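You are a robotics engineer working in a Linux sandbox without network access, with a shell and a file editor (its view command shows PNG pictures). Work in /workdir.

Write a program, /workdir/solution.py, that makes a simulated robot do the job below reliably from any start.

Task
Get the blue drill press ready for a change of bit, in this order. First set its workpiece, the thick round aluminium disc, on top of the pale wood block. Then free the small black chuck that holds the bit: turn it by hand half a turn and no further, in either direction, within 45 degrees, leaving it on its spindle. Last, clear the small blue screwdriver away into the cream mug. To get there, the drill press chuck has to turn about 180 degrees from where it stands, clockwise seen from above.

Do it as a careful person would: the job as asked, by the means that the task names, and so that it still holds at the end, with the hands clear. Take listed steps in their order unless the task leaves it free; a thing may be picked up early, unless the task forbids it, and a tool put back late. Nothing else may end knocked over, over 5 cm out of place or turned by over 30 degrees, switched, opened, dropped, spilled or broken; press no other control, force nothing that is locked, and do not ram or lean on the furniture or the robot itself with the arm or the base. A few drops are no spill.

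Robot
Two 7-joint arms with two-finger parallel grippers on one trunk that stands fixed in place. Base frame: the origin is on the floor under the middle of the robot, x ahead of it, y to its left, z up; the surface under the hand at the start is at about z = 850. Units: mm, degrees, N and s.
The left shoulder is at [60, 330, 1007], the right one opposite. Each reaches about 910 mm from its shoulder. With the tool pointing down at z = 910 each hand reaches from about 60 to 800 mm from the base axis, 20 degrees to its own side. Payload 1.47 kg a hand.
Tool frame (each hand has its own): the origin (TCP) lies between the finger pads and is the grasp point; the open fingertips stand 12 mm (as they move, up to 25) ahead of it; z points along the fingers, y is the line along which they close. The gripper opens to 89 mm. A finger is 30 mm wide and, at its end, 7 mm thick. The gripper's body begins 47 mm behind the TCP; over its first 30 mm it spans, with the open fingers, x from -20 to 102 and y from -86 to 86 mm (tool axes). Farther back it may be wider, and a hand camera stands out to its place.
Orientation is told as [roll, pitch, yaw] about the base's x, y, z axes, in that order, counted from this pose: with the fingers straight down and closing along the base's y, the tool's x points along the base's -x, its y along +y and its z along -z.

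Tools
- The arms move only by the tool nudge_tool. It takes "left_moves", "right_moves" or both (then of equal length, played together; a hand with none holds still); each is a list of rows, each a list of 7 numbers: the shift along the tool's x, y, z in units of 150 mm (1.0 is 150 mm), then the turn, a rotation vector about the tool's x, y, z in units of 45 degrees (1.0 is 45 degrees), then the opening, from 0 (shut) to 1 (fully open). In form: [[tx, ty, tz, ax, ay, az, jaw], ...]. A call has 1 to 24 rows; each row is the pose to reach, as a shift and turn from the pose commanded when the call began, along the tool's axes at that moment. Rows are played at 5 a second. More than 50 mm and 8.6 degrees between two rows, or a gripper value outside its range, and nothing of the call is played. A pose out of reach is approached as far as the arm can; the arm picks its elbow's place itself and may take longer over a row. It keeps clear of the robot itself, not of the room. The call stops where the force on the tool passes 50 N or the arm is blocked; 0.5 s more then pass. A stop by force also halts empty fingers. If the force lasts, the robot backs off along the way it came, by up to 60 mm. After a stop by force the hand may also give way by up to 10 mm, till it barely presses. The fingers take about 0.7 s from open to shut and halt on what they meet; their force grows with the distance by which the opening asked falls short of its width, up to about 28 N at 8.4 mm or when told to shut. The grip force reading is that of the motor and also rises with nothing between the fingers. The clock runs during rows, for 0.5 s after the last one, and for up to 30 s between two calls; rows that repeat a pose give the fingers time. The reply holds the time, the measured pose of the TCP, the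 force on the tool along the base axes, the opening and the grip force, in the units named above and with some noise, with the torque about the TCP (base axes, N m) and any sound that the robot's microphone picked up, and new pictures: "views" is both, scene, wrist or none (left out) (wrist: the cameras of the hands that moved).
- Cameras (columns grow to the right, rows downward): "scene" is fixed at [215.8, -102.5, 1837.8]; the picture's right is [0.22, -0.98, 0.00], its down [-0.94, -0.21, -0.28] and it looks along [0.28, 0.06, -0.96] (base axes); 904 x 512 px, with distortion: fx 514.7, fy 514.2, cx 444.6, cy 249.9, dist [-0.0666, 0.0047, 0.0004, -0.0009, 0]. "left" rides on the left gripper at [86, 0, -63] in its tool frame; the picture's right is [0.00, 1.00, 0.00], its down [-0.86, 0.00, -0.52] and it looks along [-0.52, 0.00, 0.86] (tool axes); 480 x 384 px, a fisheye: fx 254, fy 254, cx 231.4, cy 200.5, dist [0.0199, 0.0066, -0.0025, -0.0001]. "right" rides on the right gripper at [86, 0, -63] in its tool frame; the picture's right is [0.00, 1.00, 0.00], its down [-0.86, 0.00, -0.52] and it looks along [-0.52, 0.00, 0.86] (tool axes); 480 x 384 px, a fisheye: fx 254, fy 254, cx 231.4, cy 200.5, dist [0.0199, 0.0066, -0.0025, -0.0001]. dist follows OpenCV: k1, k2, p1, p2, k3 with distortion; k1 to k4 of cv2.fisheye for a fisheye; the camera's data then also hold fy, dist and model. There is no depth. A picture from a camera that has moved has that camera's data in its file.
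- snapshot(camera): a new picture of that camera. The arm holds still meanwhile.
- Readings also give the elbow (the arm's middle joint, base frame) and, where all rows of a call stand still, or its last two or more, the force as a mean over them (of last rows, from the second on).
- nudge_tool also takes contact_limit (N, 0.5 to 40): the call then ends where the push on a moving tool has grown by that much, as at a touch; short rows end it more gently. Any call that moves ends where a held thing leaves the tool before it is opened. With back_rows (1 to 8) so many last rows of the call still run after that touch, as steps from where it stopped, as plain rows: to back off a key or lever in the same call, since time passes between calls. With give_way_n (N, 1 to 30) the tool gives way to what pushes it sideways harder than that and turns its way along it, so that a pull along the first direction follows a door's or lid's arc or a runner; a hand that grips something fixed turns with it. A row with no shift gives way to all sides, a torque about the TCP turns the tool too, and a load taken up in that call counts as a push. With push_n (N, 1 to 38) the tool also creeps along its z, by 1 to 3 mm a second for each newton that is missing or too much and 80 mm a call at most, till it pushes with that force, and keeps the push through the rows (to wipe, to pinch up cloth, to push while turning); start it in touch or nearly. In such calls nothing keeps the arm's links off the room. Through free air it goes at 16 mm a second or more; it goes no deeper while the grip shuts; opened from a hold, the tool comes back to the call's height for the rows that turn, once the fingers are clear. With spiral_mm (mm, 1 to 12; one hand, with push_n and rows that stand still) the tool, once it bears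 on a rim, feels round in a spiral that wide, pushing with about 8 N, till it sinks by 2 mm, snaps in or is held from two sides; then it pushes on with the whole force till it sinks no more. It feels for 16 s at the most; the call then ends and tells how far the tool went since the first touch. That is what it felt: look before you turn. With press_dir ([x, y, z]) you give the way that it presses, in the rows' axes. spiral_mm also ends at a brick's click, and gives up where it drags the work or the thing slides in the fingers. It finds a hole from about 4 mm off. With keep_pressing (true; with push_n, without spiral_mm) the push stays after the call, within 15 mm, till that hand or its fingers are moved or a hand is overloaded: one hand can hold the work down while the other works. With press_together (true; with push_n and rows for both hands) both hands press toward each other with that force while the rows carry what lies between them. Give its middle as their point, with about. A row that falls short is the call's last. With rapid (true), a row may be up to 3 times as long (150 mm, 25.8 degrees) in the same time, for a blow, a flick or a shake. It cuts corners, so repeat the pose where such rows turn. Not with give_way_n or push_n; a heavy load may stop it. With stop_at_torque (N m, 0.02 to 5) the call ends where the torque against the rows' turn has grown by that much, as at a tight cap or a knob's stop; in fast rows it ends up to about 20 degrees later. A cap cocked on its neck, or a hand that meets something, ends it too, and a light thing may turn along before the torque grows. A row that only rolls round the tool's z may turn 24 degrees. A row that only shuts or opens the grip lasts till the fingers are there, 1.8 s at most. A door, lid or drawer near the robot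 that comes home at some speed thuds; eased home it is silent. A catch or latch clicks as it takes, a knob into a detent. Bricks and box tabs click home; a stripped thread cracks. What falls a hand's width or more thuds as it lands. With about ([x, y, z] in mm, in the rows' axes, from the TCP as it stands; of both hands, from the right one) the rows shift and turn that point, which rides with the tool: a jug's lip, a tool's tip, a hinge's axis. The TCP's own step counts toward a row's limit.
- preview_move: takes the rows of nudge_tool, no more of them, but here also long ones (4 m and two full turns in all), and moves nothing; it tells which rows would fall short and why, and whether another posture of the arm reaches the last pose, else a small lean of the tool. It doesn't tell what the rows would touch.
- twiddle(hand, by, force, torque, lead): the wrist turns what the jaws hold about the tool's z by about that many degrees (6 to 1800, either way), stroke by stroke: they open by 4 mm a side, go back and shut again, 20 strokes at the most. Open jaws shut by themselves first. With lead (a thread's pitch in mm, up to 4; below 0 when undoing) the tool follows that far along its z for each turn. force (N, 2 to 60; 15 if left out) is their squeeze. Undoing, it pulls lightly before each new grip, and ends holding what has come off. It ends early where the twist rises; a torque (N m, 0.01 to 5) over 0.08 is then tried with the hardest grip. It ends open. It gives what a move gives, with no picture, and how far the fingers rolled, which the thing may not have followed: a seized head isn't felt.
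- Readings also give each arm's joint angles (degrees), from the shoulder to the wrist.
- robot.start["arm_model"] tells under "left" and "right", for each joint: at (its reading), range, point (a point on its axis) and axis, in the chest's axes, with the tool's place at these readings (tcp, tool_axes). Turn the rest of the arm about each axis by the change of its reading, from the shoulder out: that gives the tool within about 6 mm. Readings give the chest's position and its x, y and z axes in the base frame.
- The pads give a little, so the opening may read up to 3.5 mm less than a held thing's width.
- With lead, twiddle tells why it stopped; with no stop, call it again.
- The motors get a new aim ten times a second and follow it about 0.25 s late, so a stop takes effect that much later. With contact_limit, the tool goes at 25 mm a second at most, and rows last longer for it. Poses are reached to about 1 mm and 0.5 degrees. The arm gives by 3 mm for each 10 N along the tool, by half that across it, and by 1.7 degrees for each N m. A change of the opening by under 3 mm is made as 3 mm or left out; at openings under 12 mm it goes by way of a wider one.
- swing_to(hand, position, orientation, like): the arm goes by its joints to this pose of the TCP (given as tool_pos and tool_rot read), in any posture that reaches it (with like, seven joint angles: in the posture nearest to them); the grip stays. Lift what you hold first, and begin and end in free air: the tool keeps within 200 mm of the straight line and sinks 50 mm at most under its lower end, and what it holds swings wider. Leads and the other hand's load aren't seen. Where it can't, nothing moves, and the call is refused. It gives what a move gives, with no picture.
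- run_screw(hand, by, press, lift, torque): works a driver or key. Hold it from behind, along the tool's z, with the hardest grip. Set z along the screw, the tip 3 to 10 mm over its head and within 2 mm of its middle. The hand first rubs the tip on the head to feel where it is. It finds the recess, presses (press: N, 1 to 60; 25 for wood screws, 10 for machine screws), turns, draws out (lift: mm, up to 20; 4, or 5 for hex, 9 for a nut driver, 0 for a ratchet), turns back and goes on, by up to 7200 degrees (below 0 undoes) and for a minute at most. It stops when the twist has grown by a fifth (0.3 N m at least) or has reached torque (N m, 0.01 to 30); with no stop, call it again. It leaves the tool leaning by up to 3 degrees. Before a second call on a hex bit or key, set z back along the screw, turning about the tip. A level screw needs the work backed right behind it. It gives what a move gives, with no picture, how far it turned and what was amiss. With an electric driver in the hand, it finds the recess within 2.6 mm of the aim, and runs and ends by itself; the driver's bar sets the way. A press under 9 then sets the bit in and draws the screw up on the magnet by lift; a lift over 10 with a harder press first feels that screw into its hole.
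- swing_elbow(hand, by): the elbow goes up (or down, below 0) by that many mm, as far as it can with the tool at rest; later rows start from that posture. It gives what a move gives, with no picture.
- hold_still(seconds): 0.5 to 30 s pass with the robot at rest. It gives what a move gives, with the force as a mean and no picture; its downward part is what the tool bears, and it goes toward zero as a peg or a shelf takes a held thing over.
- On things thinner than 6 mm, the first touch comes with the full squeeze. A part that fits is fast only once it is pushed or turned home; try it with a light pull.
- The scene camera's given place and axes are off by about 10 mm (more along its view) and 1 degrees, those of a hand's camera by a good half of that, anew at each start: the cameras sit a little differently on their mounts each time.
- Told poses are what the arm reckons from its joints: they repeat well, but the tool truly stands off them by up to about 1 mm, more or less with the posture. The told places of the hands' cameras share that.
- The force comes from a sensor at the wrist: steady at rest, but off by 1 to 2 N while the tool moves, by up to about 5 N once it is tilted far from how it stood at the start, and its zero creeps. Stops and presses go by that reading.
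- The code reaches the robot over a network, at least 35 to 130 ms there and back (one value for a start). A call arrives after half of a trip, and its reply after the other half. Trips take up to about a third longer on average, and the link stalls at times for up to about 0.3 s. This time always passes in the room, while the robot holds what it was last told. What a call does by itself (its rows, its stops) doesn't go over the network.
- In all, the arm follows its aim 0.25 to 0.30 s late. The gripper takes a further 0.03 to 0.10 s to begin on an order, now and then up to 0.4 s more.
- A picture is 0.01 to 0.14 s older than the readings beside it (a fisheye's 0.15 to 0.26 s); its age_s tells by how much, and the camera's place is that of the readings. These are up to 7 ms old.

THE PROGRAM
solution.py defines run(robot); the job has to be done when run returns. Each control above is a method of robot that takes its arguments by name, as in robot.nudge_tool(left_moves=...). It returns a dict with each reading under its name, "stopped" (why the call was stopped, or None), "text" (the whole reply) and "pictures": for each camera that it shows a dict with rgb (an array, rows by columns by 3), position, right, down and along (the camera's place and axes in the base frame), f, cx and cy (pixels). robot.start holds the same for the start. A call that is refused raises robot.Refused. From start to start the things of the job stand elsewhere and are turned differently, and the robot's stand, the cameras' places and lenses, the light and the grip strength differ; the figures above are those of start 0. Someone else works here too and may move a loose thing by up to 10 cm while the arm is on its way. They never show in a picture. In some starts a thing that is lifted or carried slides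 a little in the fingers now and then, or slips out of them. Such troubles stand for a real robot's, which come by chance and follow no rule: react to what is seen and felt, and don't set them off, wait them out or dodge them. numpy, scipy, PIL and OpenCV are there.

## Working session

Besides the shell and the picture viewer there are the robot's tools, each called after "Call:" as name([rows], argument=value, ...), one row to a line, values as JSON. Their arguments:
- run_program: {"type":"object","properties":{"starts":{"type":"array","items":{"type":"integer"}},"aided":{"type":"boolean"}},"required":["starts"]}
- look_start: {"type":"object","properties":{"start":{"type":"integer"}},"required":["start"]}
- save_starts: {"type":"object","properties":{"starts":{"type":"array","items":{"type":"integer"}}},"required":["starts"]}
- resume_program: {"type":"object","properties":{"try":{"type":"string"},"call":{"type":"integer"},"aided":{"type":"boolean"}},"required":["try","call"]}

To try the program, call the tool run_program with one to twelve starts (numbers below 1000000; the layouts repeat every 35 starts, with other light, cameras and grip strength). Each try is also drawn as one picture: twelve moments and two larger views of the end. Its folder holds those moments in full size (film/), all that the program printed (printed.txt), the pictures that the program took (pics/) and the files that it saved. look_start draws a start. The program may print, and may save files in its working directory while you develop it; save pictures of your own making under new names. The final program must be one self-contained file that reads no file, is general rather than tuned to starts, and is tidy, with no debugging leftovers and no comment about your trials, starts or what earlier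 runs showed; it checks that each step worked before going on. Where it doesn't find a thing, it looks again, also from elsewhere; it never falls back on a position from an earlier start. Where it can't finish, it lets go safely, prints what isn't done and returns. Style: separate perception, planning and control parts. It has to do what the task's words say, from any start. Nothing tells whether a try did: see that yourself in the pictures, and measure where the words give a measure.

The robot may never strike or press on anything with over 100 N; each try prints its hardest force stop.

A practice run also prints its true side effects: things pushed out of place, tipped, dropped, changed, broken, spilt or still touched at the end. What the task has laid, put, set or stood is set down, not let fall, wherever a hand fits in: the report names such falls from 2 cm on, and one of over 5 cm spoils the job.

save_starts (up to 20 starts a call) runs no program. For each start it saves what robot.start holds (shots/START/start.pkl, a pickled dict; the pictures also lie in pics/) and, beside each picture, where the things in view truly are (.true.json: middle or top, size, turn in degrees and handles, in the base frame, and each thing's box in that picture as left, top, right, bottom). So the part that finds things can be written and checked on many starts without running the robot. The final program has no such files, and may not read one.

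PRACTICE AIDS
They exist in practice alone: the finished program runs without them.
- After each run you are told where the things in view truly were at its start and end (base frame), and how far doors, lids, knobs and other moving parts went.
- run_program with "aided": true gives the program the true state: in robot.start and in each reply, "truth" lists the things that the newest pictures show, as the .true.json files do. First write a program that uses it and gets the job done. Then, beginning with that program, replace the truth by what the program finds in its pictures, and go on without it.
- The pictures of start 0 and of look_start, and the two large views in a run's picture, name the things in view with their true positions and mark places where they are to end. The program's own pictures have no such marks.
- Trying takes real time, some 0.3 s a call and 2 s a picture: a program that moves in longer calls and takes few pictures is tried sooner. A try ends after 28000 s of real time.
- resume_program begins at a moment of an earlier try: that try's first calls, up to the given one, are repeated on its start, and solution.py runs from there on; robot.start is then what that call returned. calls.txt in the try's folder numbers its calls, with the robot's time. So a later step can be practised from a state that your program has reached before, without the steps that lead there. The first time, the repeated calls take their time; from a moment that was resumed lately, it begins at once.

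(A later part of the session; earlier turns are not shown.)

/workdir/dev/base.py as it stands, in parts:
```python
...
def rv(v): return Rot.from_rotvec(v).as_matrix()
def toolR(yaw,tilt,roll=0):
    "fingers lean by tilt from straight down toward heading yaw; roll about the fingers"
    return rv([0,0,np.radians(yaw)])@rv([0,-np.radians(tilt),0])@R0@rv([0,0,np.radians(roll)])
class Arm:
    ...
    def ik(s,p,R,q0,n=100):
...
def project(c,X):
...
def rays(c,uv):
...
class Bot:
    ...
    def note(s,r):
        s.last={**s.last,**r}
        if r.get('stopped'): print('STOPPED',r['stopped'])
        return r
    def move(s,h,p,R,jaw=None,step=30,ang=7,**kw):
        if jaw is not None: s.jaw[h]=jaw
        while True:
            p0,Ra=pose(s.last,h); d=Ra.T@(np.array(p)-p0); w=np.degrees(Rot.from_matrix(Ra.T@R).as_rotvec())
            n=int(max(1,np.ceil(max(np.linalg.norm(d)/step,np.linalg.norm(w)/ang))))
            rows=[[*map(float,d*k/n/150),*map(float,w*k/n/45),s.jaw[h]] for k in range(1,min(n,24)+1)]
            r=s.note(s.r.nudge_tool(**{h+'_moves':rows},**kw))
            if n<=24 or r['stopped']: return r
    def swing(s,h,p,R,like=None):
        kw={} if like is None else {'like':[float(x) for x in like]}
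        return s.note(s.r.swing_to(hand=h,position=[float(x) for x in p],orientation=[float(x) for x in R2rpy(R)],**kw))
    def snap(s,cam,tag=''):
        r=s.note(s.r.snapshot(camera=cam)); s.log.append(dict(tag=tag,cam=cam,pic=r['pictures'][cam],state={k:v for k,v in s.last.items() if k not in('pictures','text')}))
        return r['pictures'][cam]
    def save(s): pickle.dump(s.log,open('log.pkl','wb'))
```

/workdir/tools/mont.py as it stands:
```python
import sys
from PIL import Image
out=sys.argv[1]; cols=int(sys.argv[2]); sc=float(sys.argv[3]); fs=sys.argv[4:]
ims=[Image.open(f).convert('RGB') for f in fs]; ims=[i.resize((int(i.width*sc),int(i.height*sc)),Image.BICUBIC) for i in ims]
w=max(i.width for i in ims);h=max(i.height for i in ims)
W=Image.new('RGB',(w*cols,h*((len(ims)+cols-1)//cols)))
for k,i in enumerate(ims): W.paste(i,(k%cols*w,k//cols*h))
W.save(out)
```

View /workdir/out/a.png

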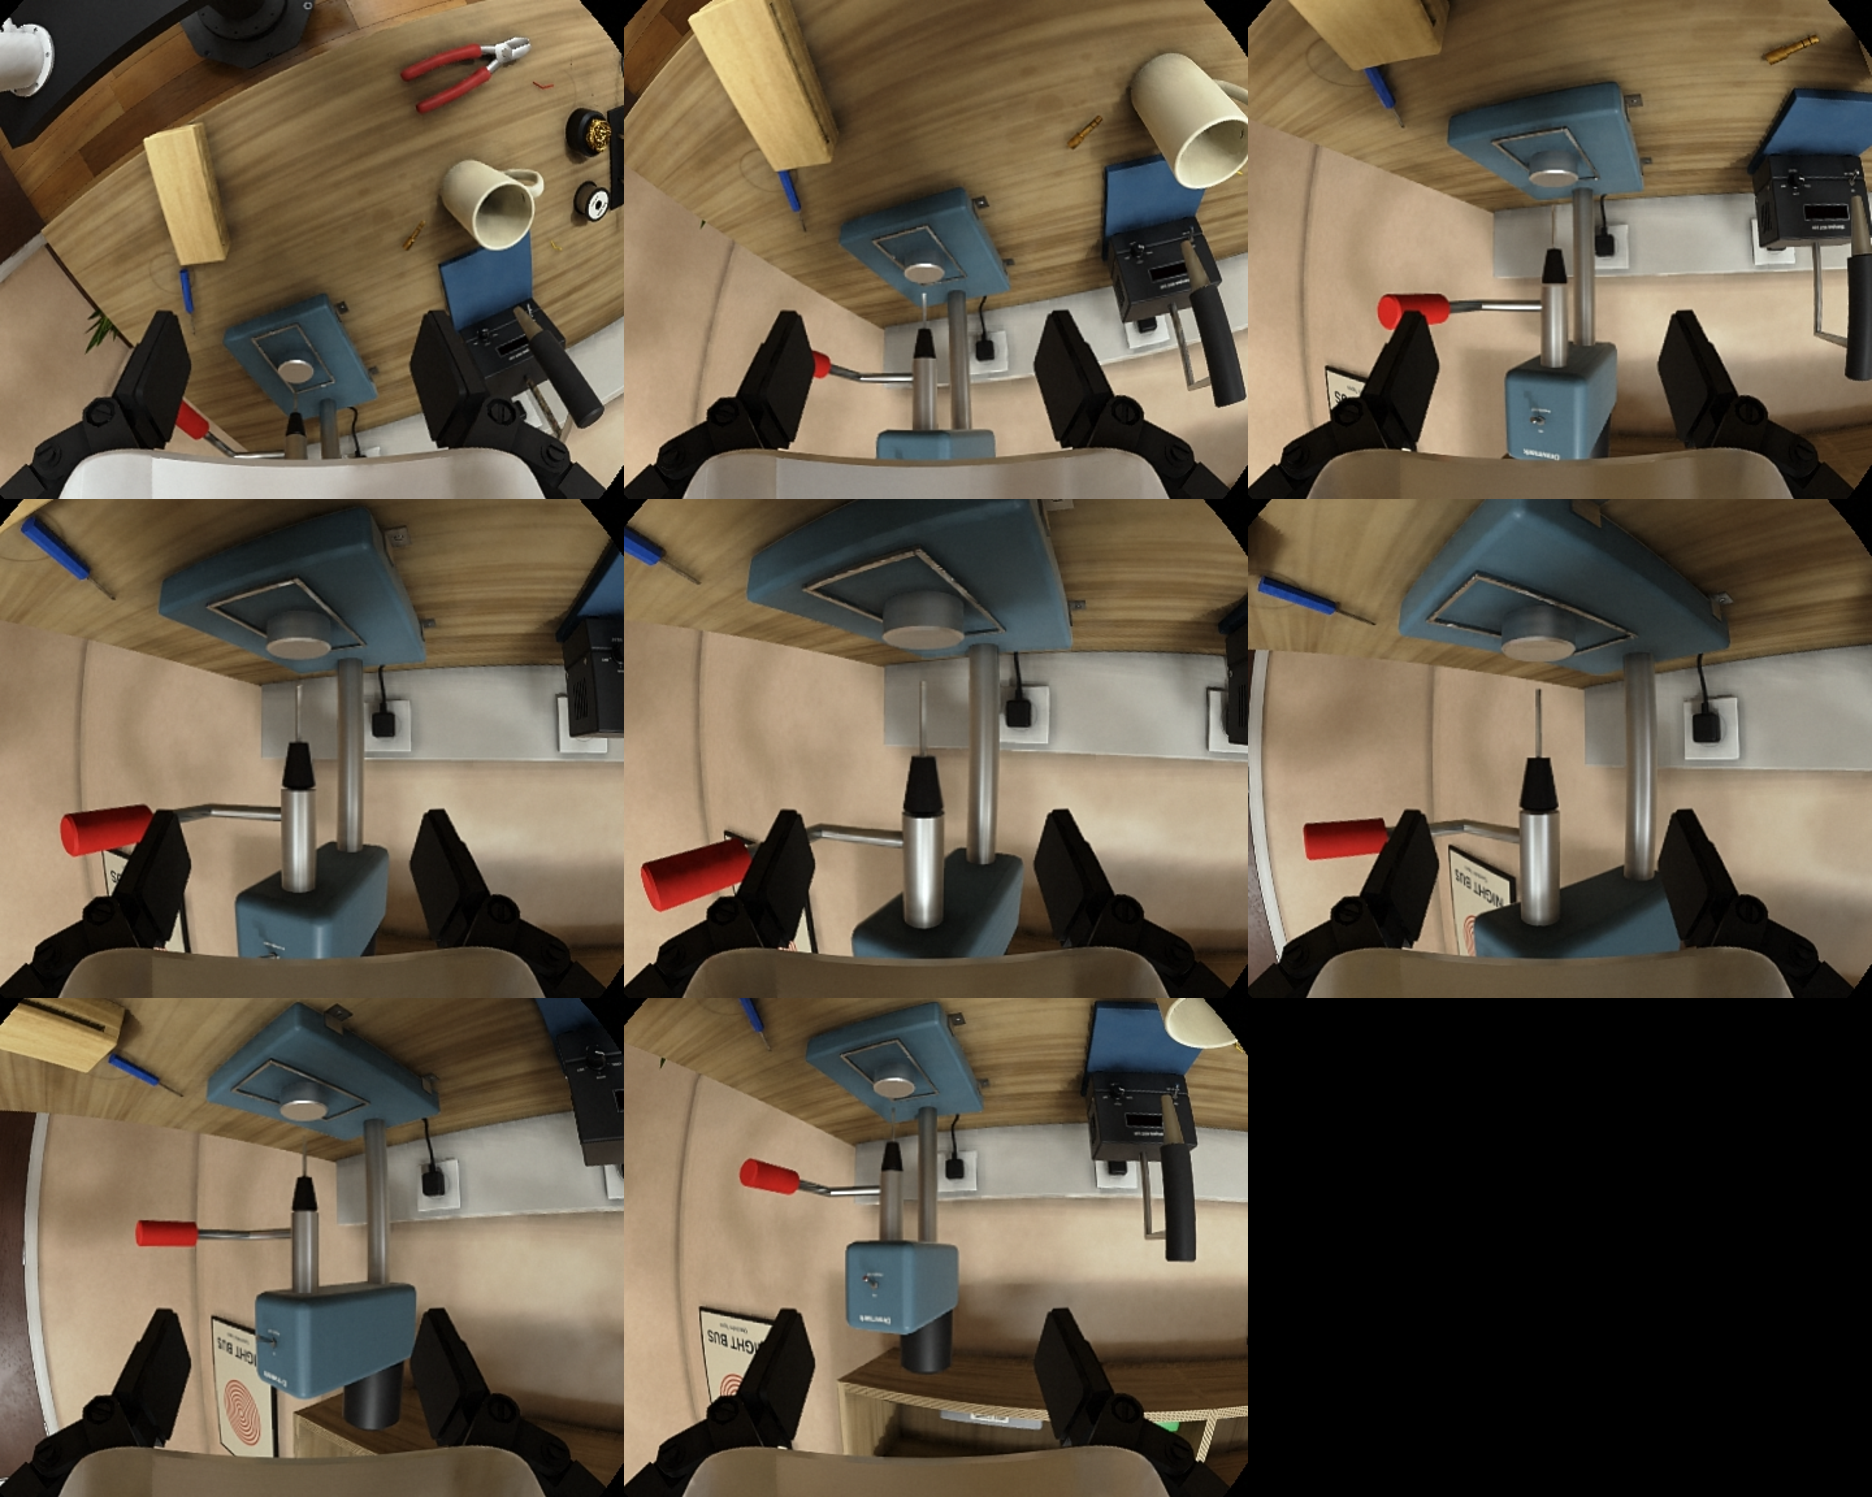

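```bash
cd /workdir; cat > tools/crop.py <<'E'
import sys,cv2,numpy as np
# crop.py out file x0 y0 x1 y1 scale gamma
out,f=sys.argv[1:3]; x0,y0,x1,y1,s=map(int,sys.argv[3:8]); g=float(sys.argv[8]) if len(sys.argv)>8 else 1
im=cv2.imread(f)[y0:y1,x0:x1]; im=(255*(im/255.)**g).astype(np.uint8)
im=cv2.resize(im,None,fx=s,fy=s,interpolation=cv2.INTER_CUBIC)
st=10 if s>=5 else 20
for x in range((x0+st-1)//st*st,x1,st): cv2.putText(im,str(x),(int((x-x0+.5)*s),12),0,.35,(0,255,255)); cv2.line(im,(int((x-x0+.5)*s),14),(int((x-x0+.5)*s),22),(0,255,255))
for y in range((y0+st-1)//st*st,y1,st): cv2.putText(im,str(y),(0,int((y-y0+.5)*s)),0,.35,(0,255,255)); cv2.line(im,(22,int((y-y0+.5)*s)),(30,int((y-y0+.5)*s)),(0,255,255))
cv2.imwrite(out,im)
E
python3 tools/crop.py out/a.png runs/003_start0/pics/013_left.png 120 20 320 280 5 0.55
```

```text
(no output)
```

View /workdir/out/a.png

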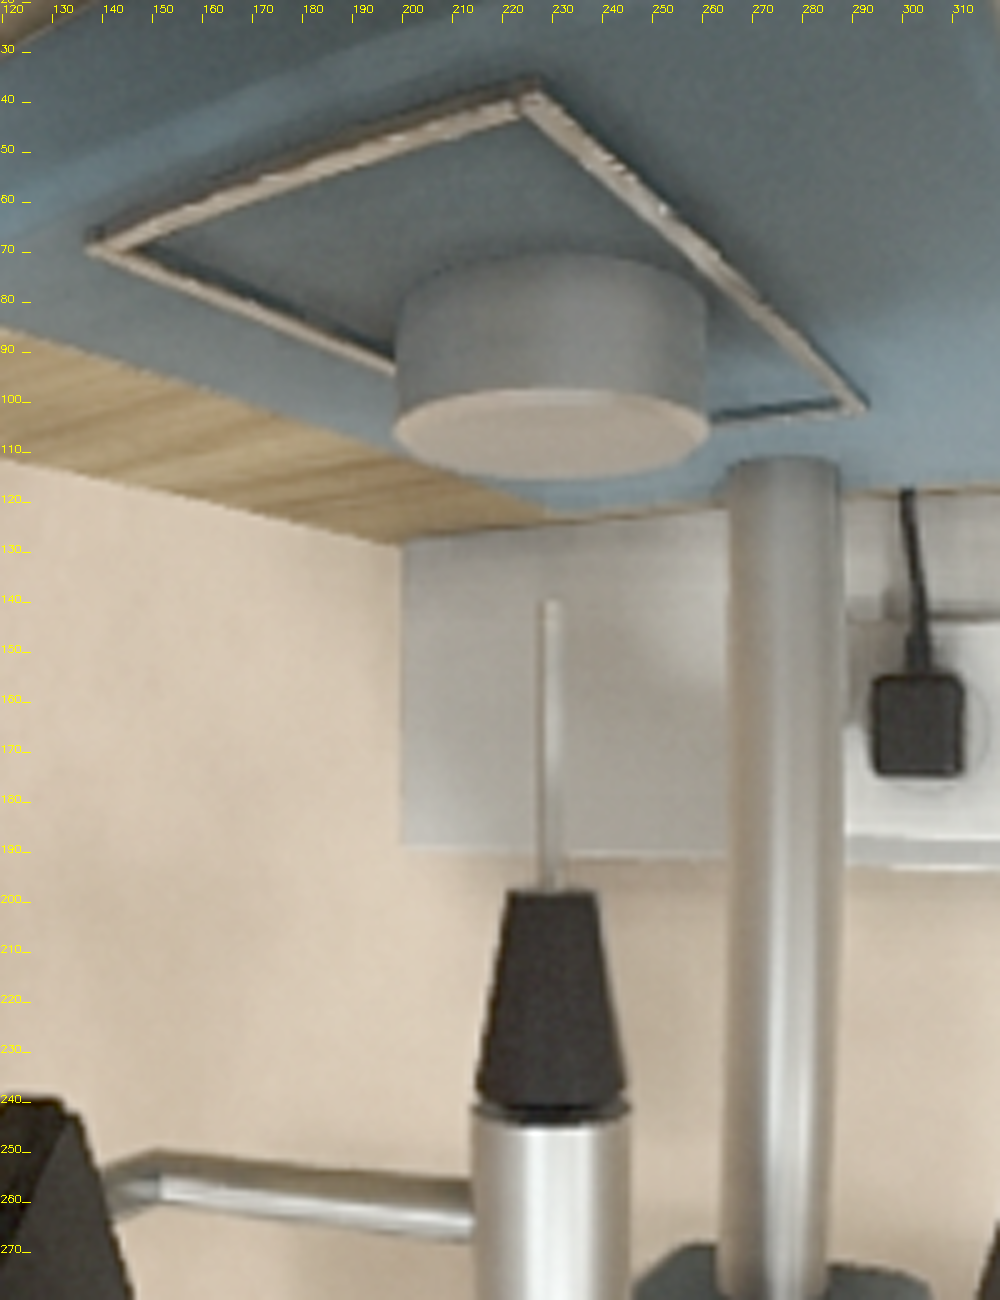

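```bash
cd /workdir; cat > dev/e2.py <<'E'
def lookR(campos,target,roll_hint):
    "tool pose whose camera sits at campos and looks at target; tool x as near roll_hint as may be"
    a=np.array(target,float)-campos;a/=np.linalg.norm(a)
    y=np.cross(a,roll_hint);y/=np.linalg.norm(y); d=np.cross(a,y)
    M=np.array([y,d,a]).T; Mt=np.array([[0,1,0],[-.857,0,-.515],[-.515,0,.857]]).T
    R=Rot.from_matrix(M@Mt.T).as_matrix(); return np.array(campos)-R@[86,0,-63],R
def go(b,h,p,R):
    q,ok=b.arm[h].ik(np.array(p,float),R,b.last[h+'_joint angles'])
    t=b.last['time']
    try: r=b.swing(h,p,R,q)
    except b.r.Refused as e: print('refused',e); return False
    print(h,ok,'dq',(np.array(r[h+'_joint angles'])-q).round(1),'dp',(np.array(r[h+'_tool_pos'])-p).round(1),'t',round(r['time']-t,1),r[h+'_joint angles'])
    b.note(b.r.hold_still(seconds=.5)); return True
def run(robot):
    b=Bot(robot)
    try:
        go(b,'left',[300,400,1200],toolR(0,0))
        for p,R in [([420,-130,1150],toolR(0,0)),([450,-100,1120],toolR(0,25)),([450,-250,1120],toolR(40,20)),([450,-30,1120],toolR(-40,25)),([440,-130,1050],toolR(0,45)),([480,-330,1080],toolR(50,40)),([580,-370,1050],toolR(70,45)),([400,-300,1200],toolR(0,0)),([530,-230,1120],toolR(0,0)),([450,0,1150],toolR(40,20)),([520,130,1100],toolR(40,20)),([520,100,1150],toolR(30,50)),([350,-250,1200],toolR(0,0))]:
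            if go(b,'right',p,R): b.snap('right','scene')
        # the left hand as seen from the right one
        P=np.array([400,60,1150.])
        go(b,'left',P,toolR(0,0))
        for cam,tg in [([400,-220,1200],[400,60,1230]),([300,-200,1150],[400,60,1230])]:
            p,R=lookR(np.array(cam,float),tg,[0,0,-1])
            if go(b,'right',p,R): b.snap('right','grip')
        for yaw in (-45,-90):
            go(b,'left',P,toolR(yaw,0)); b.snap('right','grip')
        for j in (.6,.3,.12,0,1):
            b.move('left',P,toolR(-90,0),jaw=j); b.note(robot.hold_still(seconds=1)); print(j,b.last['left_opening'],b.last['left_grasp_force']); b.snap('right','grip'); b.snap('left','jaw')
        b.snap('scene')
    finally: b.save()
E
cat dev/base.py dev/e2.py > solution.py
```

```text
(no output)
```

Call:
run_program(starts=[0], aided=true)

```text
start 0: the program ran to its end; ended at 82 s after 76 calls; force stops 0; side effects: none; picture: runs/004_start0/film.png
truly, at the start (base frame, mm): aluminium paperweight middle [690.0, -130.0, 897.0], turned 90.0 degrees; wood block middle [406.0, -131.0, 871.0], turned 162.0 degrees; drill press chuck middle [690.0, -130.0, 1002.0], turned to 0.0 degrees (shut 0.0, open 360.0); trimmer screwdriver middle [547.0, -237.0, 856.0], turned -29.0 degrees; mug middle [544.0, 200.0, 897.0], turned 97.0 degrees; drill press power switch middle [639.0, -130.0, 1142.0], turned to -24.0 degrees (shut -24.0, open 24.0); pliers middle [407.0, 232.0, 858.0], turned 95.0 degrees; drill press feed handle middle [652.0, -159.0, 1060.0], slid to -0.0 (shut 0.0, open 52.0); jack adapter middle [579.0, 95.0, 854.0], turned 127.0 degrees; brass tip cleaner middle [530.0, 390.0, 870.0], turned 90.0 degrees
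truly, at the end (base frame, mm): aluminium paperweight middle [690.0, -130.0, 897.0], turned 90.0 degrees; wood block middle [406.0, -131.0, 871.0], turned 162.0 degrees; drill press chuck middle [690.0, -130.0, 1002.0], turned to 0.0 degrees (shut 0.0, open 360.0); trimmer screwdriver middle [547.0, -237.0, 856.0], turned -29.0 degrees; mug middle [544.0, 200.0, 897.0], turned 97.0 degrees; drill press power switch middle [639.0, -130.0, 1142.0], turned to -24.0 degrees (shut -24.0, open 24.0); pliers middle [407.0, 232.0, 858.0], turned 95.0 degrees; drill press feed handle middle [652.0, -159.0, 1060.0], slid to -0.0 (shut 0.0, open 52.0); jack adapter middle [579.0, 95.0, 854.0], turned 127.0 degrees; wire offcut middle [451.0, 331.0, 852.0], turned -105.0 degrees; hot air stand heat knob middle [759.0, 150.0, 902.0], turned to 65.0 degrees (shut 65.0, open 205.0)
truly, parts that move: drill press chuck turns from 0 (shut) to 360 (open) degrees: 0 at the start, 0 to 0 on the way, 0 at the end; drill press power switch turns from -24 (shut) to 24 (open) degrees: -24 at the start, -24 to -24 on the way, -24 at the end; drill press feed handle slides from 0 (shut) to 52 (open) mm: -0 at the start, -0 to -0 on the way, -0 at the end; hot air stand heat knob turns from 65 (shut) to 205 (open) degrees: 65 at the start, 65 to 65 on the way, 65 at the end
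left True dq [ 0.6 -0.5 -0.3  0.1 -0.2  0.1  0.5] dp [-0.6  0.6  0.1] t 1.6 [35.7, -44.2, -24.3, 108.6, -17.8, 111.7, -169.0]
right True dq [-1.8  0.6  1.1 -0.2  0.7  0.1 -0.6] dp [ 0.4  0.  -0.7] t 1.2 [72.6, -13.6, -36.7, 97.9, -8.0, 93.3, -143.6]
right True dq [-0.4  0.3  0.2 -0.2  0.4  0.  -0.1] dp [ 0.3 -0.3  0.2] t 1.4 [69.4, -23.3, -25.8, 119.0, -29.6, 66.1, -127.5]
right True dq [ 0.4 -0.4 -0.1  0.  -0.3  0.1 -0.1] dp [ 0.1 -0.4 -0.5] t 1.8 [87.8, -59.1, -46.6, 121.7, -42.6, 83.5, -172.1]
right True dq [-1.1 -0.   1.2 -0.  -0.   0.1  0. ] dp [-0.3  0.6  0.4] t 2.6 [85.4, 0.9, -36.3, 94.6, -24.6, 84.8, -88.6]
right True dq [ 1.3 -0.7 -0.8  0.1 -0.9  0.7  0.4] dp [-0.2  0.5  0.1] t 1.9 [81.4, -42.0, -34.9, 145.6, -71.3, 57.4, -97.2]
right False dq [-110.8  115.1   12.6  -23.7  -59.4 -174.1   81.5] dp [-0.6 -0.9 -0.3] t 3.3 [-2.1, 2.1, -23.0, 105.6, -136.7, -67.2, -90.5]
right True dq [-0.3 -0.3  0.9  0.1 -0.7  0.4  0.3] dp [-0.4 -0.3 -0.2] t 1.8 [-12.8, 40.7, -22.2, 62.0, -122.0, -91.4, -106.1]
right False dq [  25.2  -38.8   -0.9   36.9  158.8  196.1 -159.2] dp [ 0.5  0.4 -0.2] t 4.7 [51.1, -25.5, -30.8, 98.0, -13.2, 104.1, -160.2]
right True dq [-2.8 -0.1  2.9 -0.  -0.1  0.1  0.3] dp [-0.2  0.3  0.1] t 1.6 [52.0, 2.0, -41.0, 90.0, 1.3, 88.6, -168.8]
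right False dq [-0.3  0.   0.4  0.1 -0.2 -0.  -0.4] dp [-0.8  0.5  0. ] t 1.6 [86.3, -11.9, -40.4, 102.9, -10.5, 66.4, -172.4]
right False dq [-1.6  0.3  2.  -0.5 -0.8  0.4 -0.3] dp [ 0.   0.5 -0.3] t 2.1 [40.2, 19.6, 6.9, 76.5, -4.9, 64.3, -172.3]
right True dq [ 1.5  0.  -1.5  0.  -0.2 -0.   0.1] dp [ 0.  -0.2  0.4] t 1.7 [42.2, -0.9, 2.2, 110.2, -27.8, 24.1, -145.0]
right True dq [-1.2 -0.2  0.8  0.4  0.3 -0.3 -0.3] dp [-0.5 -0.4  0. ] t 2.5 [33.0, -28.8, -10.9, 104.3, -5.4, 103.8, -157.8]
left True dq [ 2.1  0.3 -1.8 -0.2 -0.3  0.2  0.4] dp [-0.2 -1.6 -0.8] t 1.6 [46.4, -6.1, -7.1, 93.6, -0.9, 92.8, -140.7]
right False dq [-161.6  116.4  -15.5  -25.3  -33.6 -207.3   76.6] dp [-0.1  0.4  0.6] t 4.6 [10.4, 3.4, -14.4, 90.9, -114.2, -91.9, -95.4]
right True dq [-0.5  0.2  0.4  0.1  0.4 -0.4 -0.3] dp [ 0.1  0.  -0.1] t 1.8 [8.2, -29.5, -13.4, 135.2, -106.6, -67.8, -101.7]
left False dq [-1.1  0.5  0.5  0.1  0.8 -0.2 -0.9] dp [0. 0. 0.] t 2.3 [115.1, -17.9, -62.9, 93.3, -15.7, 94.9, -172.9]
left False dq [-242.9   25.9   95.8    3.8  122.9  -28.9  261.4] dp [ 0.3  0.5 -0.3] t 6.1 [-70.9, -51.7, 59.3, 89.4, 47.6, 114.2, 89.4]
0.6 52.8 0.0
0.3 26.8 0.1
0.12 10.8 0.2
0 0.0 22.6
1 88.8 0.0
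```

```bash
cd /workdir; ls runs/004_start0/pics/*.png | tr '\n' ' '; python3 tools/mont.py out/a.png 4 1 $(ls runs/004_start0/pics/*right.png | tail -n +2 | head -12);  python3 tools/mont.py out/b.png 3 1.3 $(ls runs/004_start0/pics/*right.png | tail -9)
```

```text
runs/004_start0/pics/000_left.png runs/004_start0/pics/000_right.png runs/004_start0/pics/000_scene.png runs/004_start0/pics/005_right.png runs/004_start0/pics/009_right.png runs/004_start0/pics/013_right.png runs/004_start0/pics/016_right.png runs/004_start0/pics/020_right.png runs/004_start0/pics/024_right.png runs/004_start0/pics/027_right.png runs/004_start0/pics/031_right.png runs/004_start0/pics/034_right.png runs/004_start0/pics/038_right.png runs/004_start0/pics/041_right.png runs/004_start0/pics/045_right.png runs/004_start0/pics/048_right.png runs/004_start0/pics/055_right.png runs/004_start0/pics/058_right.png runs/004_start0/pics/062_right.png runs/004_start0/pics/066_right.png runs/004_start0/pics/069_right.png runs/004_start0/pics/070_left.png runs/004_start0/pics/074_right.png runs/004_start0/pics/075_left.png runs/004_start0/pics/078_right.png runs/004_start0/pics/079_left.png runs/004_start0/pics/083_right.png runs/004_start0/pics/084_left.png runs/004_start0/pics/087_right.png runs/004_start0/pics/088_left.png runs/004_start0/pics/089_scene.png 
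```

View /workdir/out/a.png

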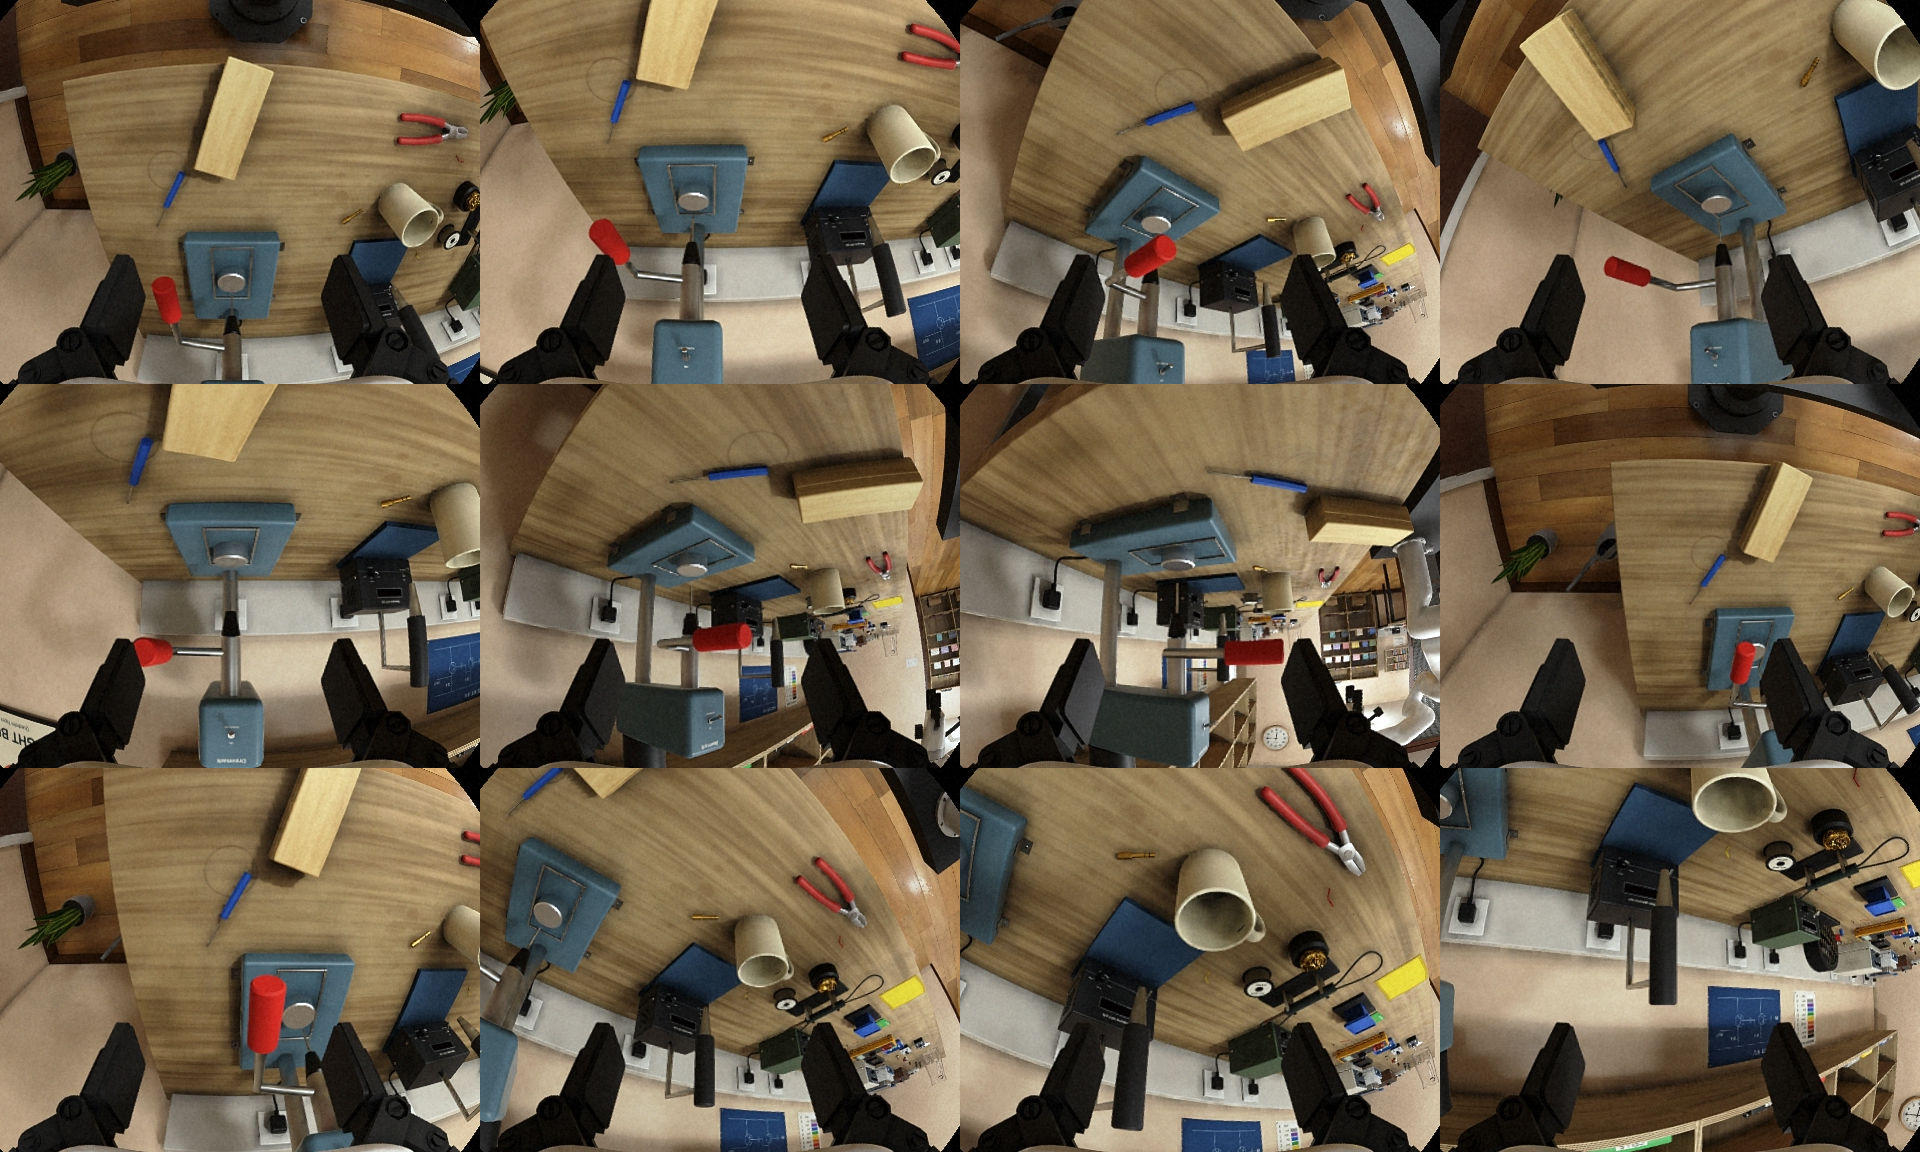

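View /workdir/out/b.png

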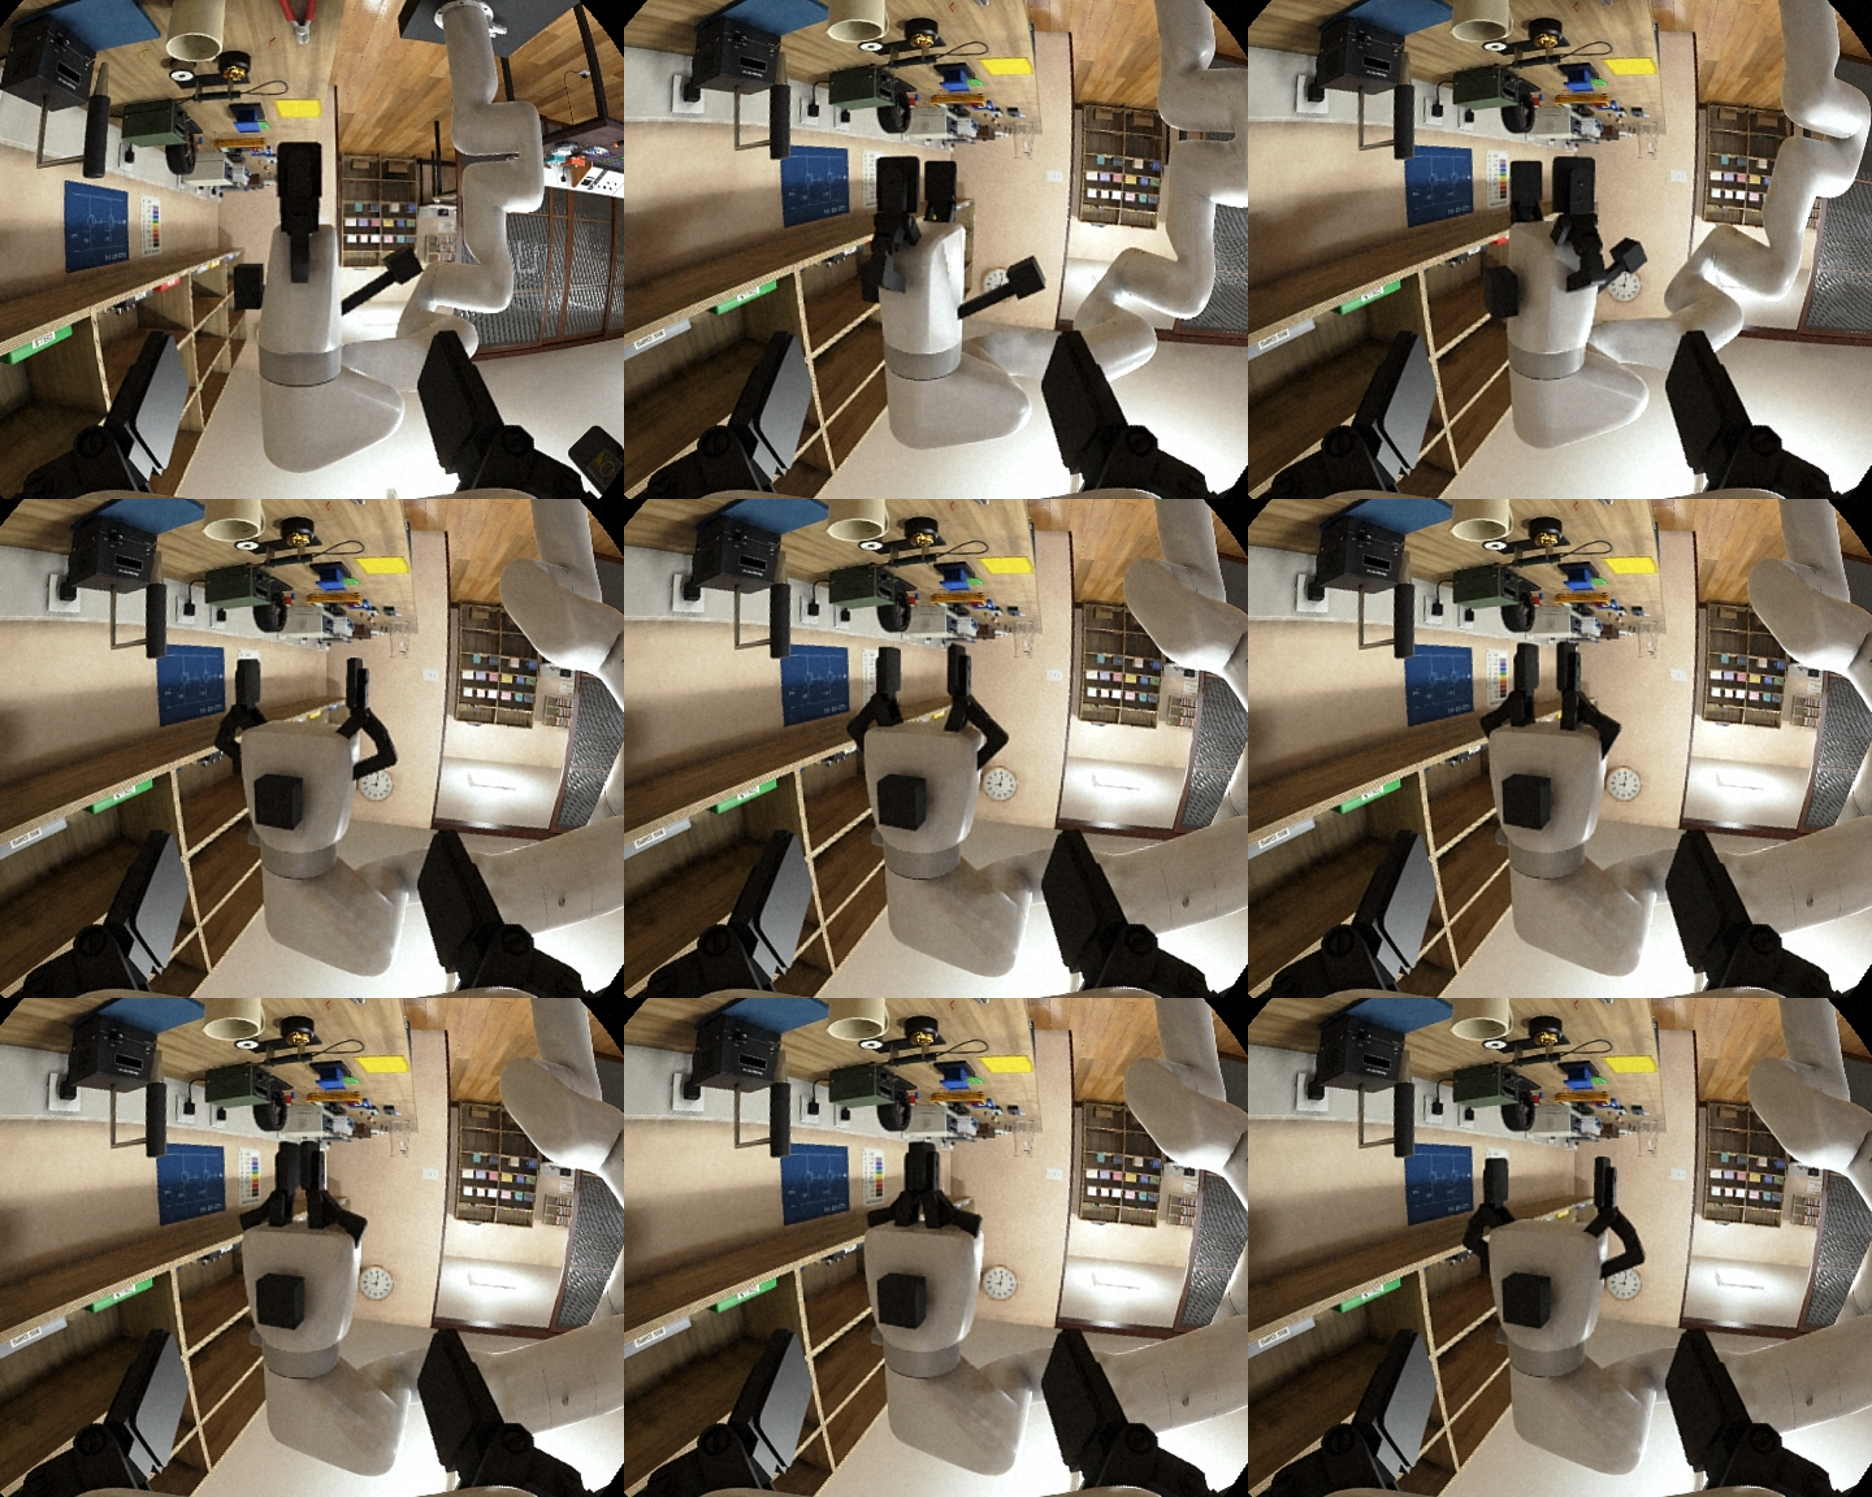

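```bash
cd /workdir; cat > dev/calib.py <<'E'
import sys; sys.path[:0]=['/workdir/dev','/workdir/tools']
from base import *; from common import *
from scipy.optimize import least_squares
def fix(c,x):
    c=dict(c); M=np.array([c['right'],c['down'],c['along']]).T; M=Rot.from_matrix(M).as_matrix()
    c['position']=c['position']+M@x[:3]; M=M@rv(np.radians(x[3:6])); c['right'],c['down'],c['along']=M.T; return c
def calib(pics,verbose=True):
    sift=cv2.SIFT_create(contrastThreshold=.015); F=[]
    for c in pics:
        g=cv2.cvtColor(c['rgb'],cv2.COLOR_RGB2GRAY); g=(255*(g/255.)**.6).astype(np.uint8)
        m=np.full(g.shape,255,np.uint8); m[230:,:160]=0; m[230:,305:]=0; m[335:]=0
        k,d=sift.detectAndCompute(g,m); uv=np.array([p.pt for p in k])-.25
        d=np.sqrt(d/d.sum(1,keepdims=True))
        loc=rays({**c,'right':[1,0,0],'down':[0,1,0],'along':[0,0,1]},uv); F.append((loc,d))
    Ms=np.array([Rot.from_matrix(np.array([c['right'],c['down'],c['along']]).T).as_matrix() for c in pics]); Ps=np.array([c['position'] for c in pics])
    I=[];J=[];A=[];B=[]
    for i in range(len(pics)):
        for j in range(i):
            a=F[i][0]@Ms[i].T; b=F[j][0]@Ms[j].T; t=Ps[i]-Ps[j]; t/=np.linalg.norm(t)
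            na=np.cross(t,a); nb=np.cross(t,b)
            e=abs(na@b.T)/np.sqrt((na**2).sum(1)[:,None]+(nb**2).sum(1)[None])
            D=np.sqrt(np.maximum(2-2*F[i][1]@F[j][1].T,0))+10*(e>.035)
            o=np.argsort(D,1); r=np.arange(len(D)); ok=(D[r,o[:,0]]<.75*D[r,o[:,1]])&(D[r,o[:,0]]<.45)&(D.argmin(0)[o[:,0]]==r)
            n=ok.sum(); I+=[i]*n;J+=[j]*n;A.append(F[i][0][ok]);B.append(F[j][0][o[ok,0]])
    I=np.array(I);J=np.array(J);A=np.concatenate(A);B=np.concatenate(B)
    def res(x):
        M=Ms@rv(np.radians(x[3:6])); P=Ps+Ms@x[:3]
        a=np.einsum('nij,nj->ni',M[I],A);b=np.einsum('nij,nj->ni',M[J],B);t=P[I]-P[J]
        na=np.cross(t,a); nb=np.cross(t,b)
        return np.r_[254*(na*b).sum(1)/np.sqrt((na**2).sum(1)+(nb**2).sum(1)),x[:3]/15,x[3:]/1.5]
    x=np.zeros(6)
    for fs in (3,1,.5): s=least_squares(res,x,loss='cauchy',f_scale=fs); x=s.x
    if verbose: print(len(I),'inl',(abs(res(x))<1).sum(),'med',np.median(abs(res(x))).round(2),x.round(2),np.sqrt(np.diag(np.linalg.inv(s.jac.T@s.jac))*.25).round(2))
    return x
def tri(obs):
    A=np.zeros((3,3));b=np.zeros(3)
    for c,uv in obs:
        d=rays(c,uv);M=np.eye(3)-np.outer(d,d);A+=M;b+=M@c['position']
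    X=np.linalg.solve(A,b); return X,[float(np.linalg.norm(project(c,X)-uv).round(1)) for c,uv in obs]
def onz(c,uv,z):
    d=rays(c,uv); return c['position']+d*((z-c['position'][2])/d[...,2])[...,None]
if __name__=='__main__':
    L=pickle.load(open('runs/004_start0/log.pkl','rb')); R=[l['pic'] for l in L if l['tag']=='scene']
    x=calib(R); calib(R[:5]);calib(R[5:]);calib(R[:4]);calib([R[i] for i in (0,2,3)])
    L3=pickle.load(open('runs/003_start0/log.pkl','rb')); Lp=[l['pic'] for l in L3 if l['cam']=='left']
    y=calib(Lp); calib(Lp[:4]);calib(Lp[4:])
    print([c['age_s'] for c in Lp])
    pickle.dump(dict(R=[fix(c,x) for c in R],L=[fix(c,y) for c in Lp],G=[(fix(l['pic'],x),l['state']) for l in L if l['tag']=='grip'],J=[(fix(l['pic'],y),l['state']) for l in L if l['tag']=='jaw']),open('out/cal0.pkl','wb'))
E
time python3 dev/calib.py
```

```text
3704 inl 2320 med 0.62 [-0.13  0.48 -4.83  0.52  0.09  0.03] [0.21 0.3  0.15 0.03 0.03 0.02]
530 inl 362 med 0.45 [ 0.49  0.44 -3.24  0.4  -0.01  0.08] [0.48 0.86 0.7  0.08 0.07 0.06]
1259 inl 780 med 0.62 [-1.57  1.93 -4.2   0.54  0.26  0.05] [0.63 0.69 0.41 0.05 0.05 0.04]
361 inl 277 med 0.33 [ 0.72  0.32 -3.46  0.41 -0.06  0.16] [0.62 1.04 0.74 0.1  0.09 0.08]
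137 inl 103 med 0.32 [-1.82  2.3  -0.08  0.47  0.34 -0.26] [1.45 3.52 4.56 0.14 0.24 0.26]
1059 inl 593 med 0.84 [ 0.43  9.65 -4.37  0.57 -0.02 -0.35] [1.55 1.1  0.8  0.06 0.07 0.04]
300 inl 176 med 0.79 [-2.55 24.98  2.99  1.55  0.44  0.79] [4.92 2.83 2.91 0.24 0.14 0.11]
176 inl 110 med 0.57 [  1.16 -27.27 -26.96  -0.2    0.6   -0.24] [ 2.3  11.46  2.14  0.1   0.21  0.22]
[0.256, 0.251, 0.235, 0.256, 0.232, 0.249, 0.244, 0.233]
real	0m4.437s
user	0m7.599s
sys	0m0.352s
```

```bash
cd /workdir; python3 tools/crop.py out/a.png runs/004_start0/pics/009_right.png 90 120 300 384 5 0.7; python3 tools/crop.py out/b.png runs/004_start0/pics/027_right.png 90 90 340 384 4 0.7; python3 tools/mont.py out/a.png 2 1 out/a.png out/b.png
```

```text
(no output)
```

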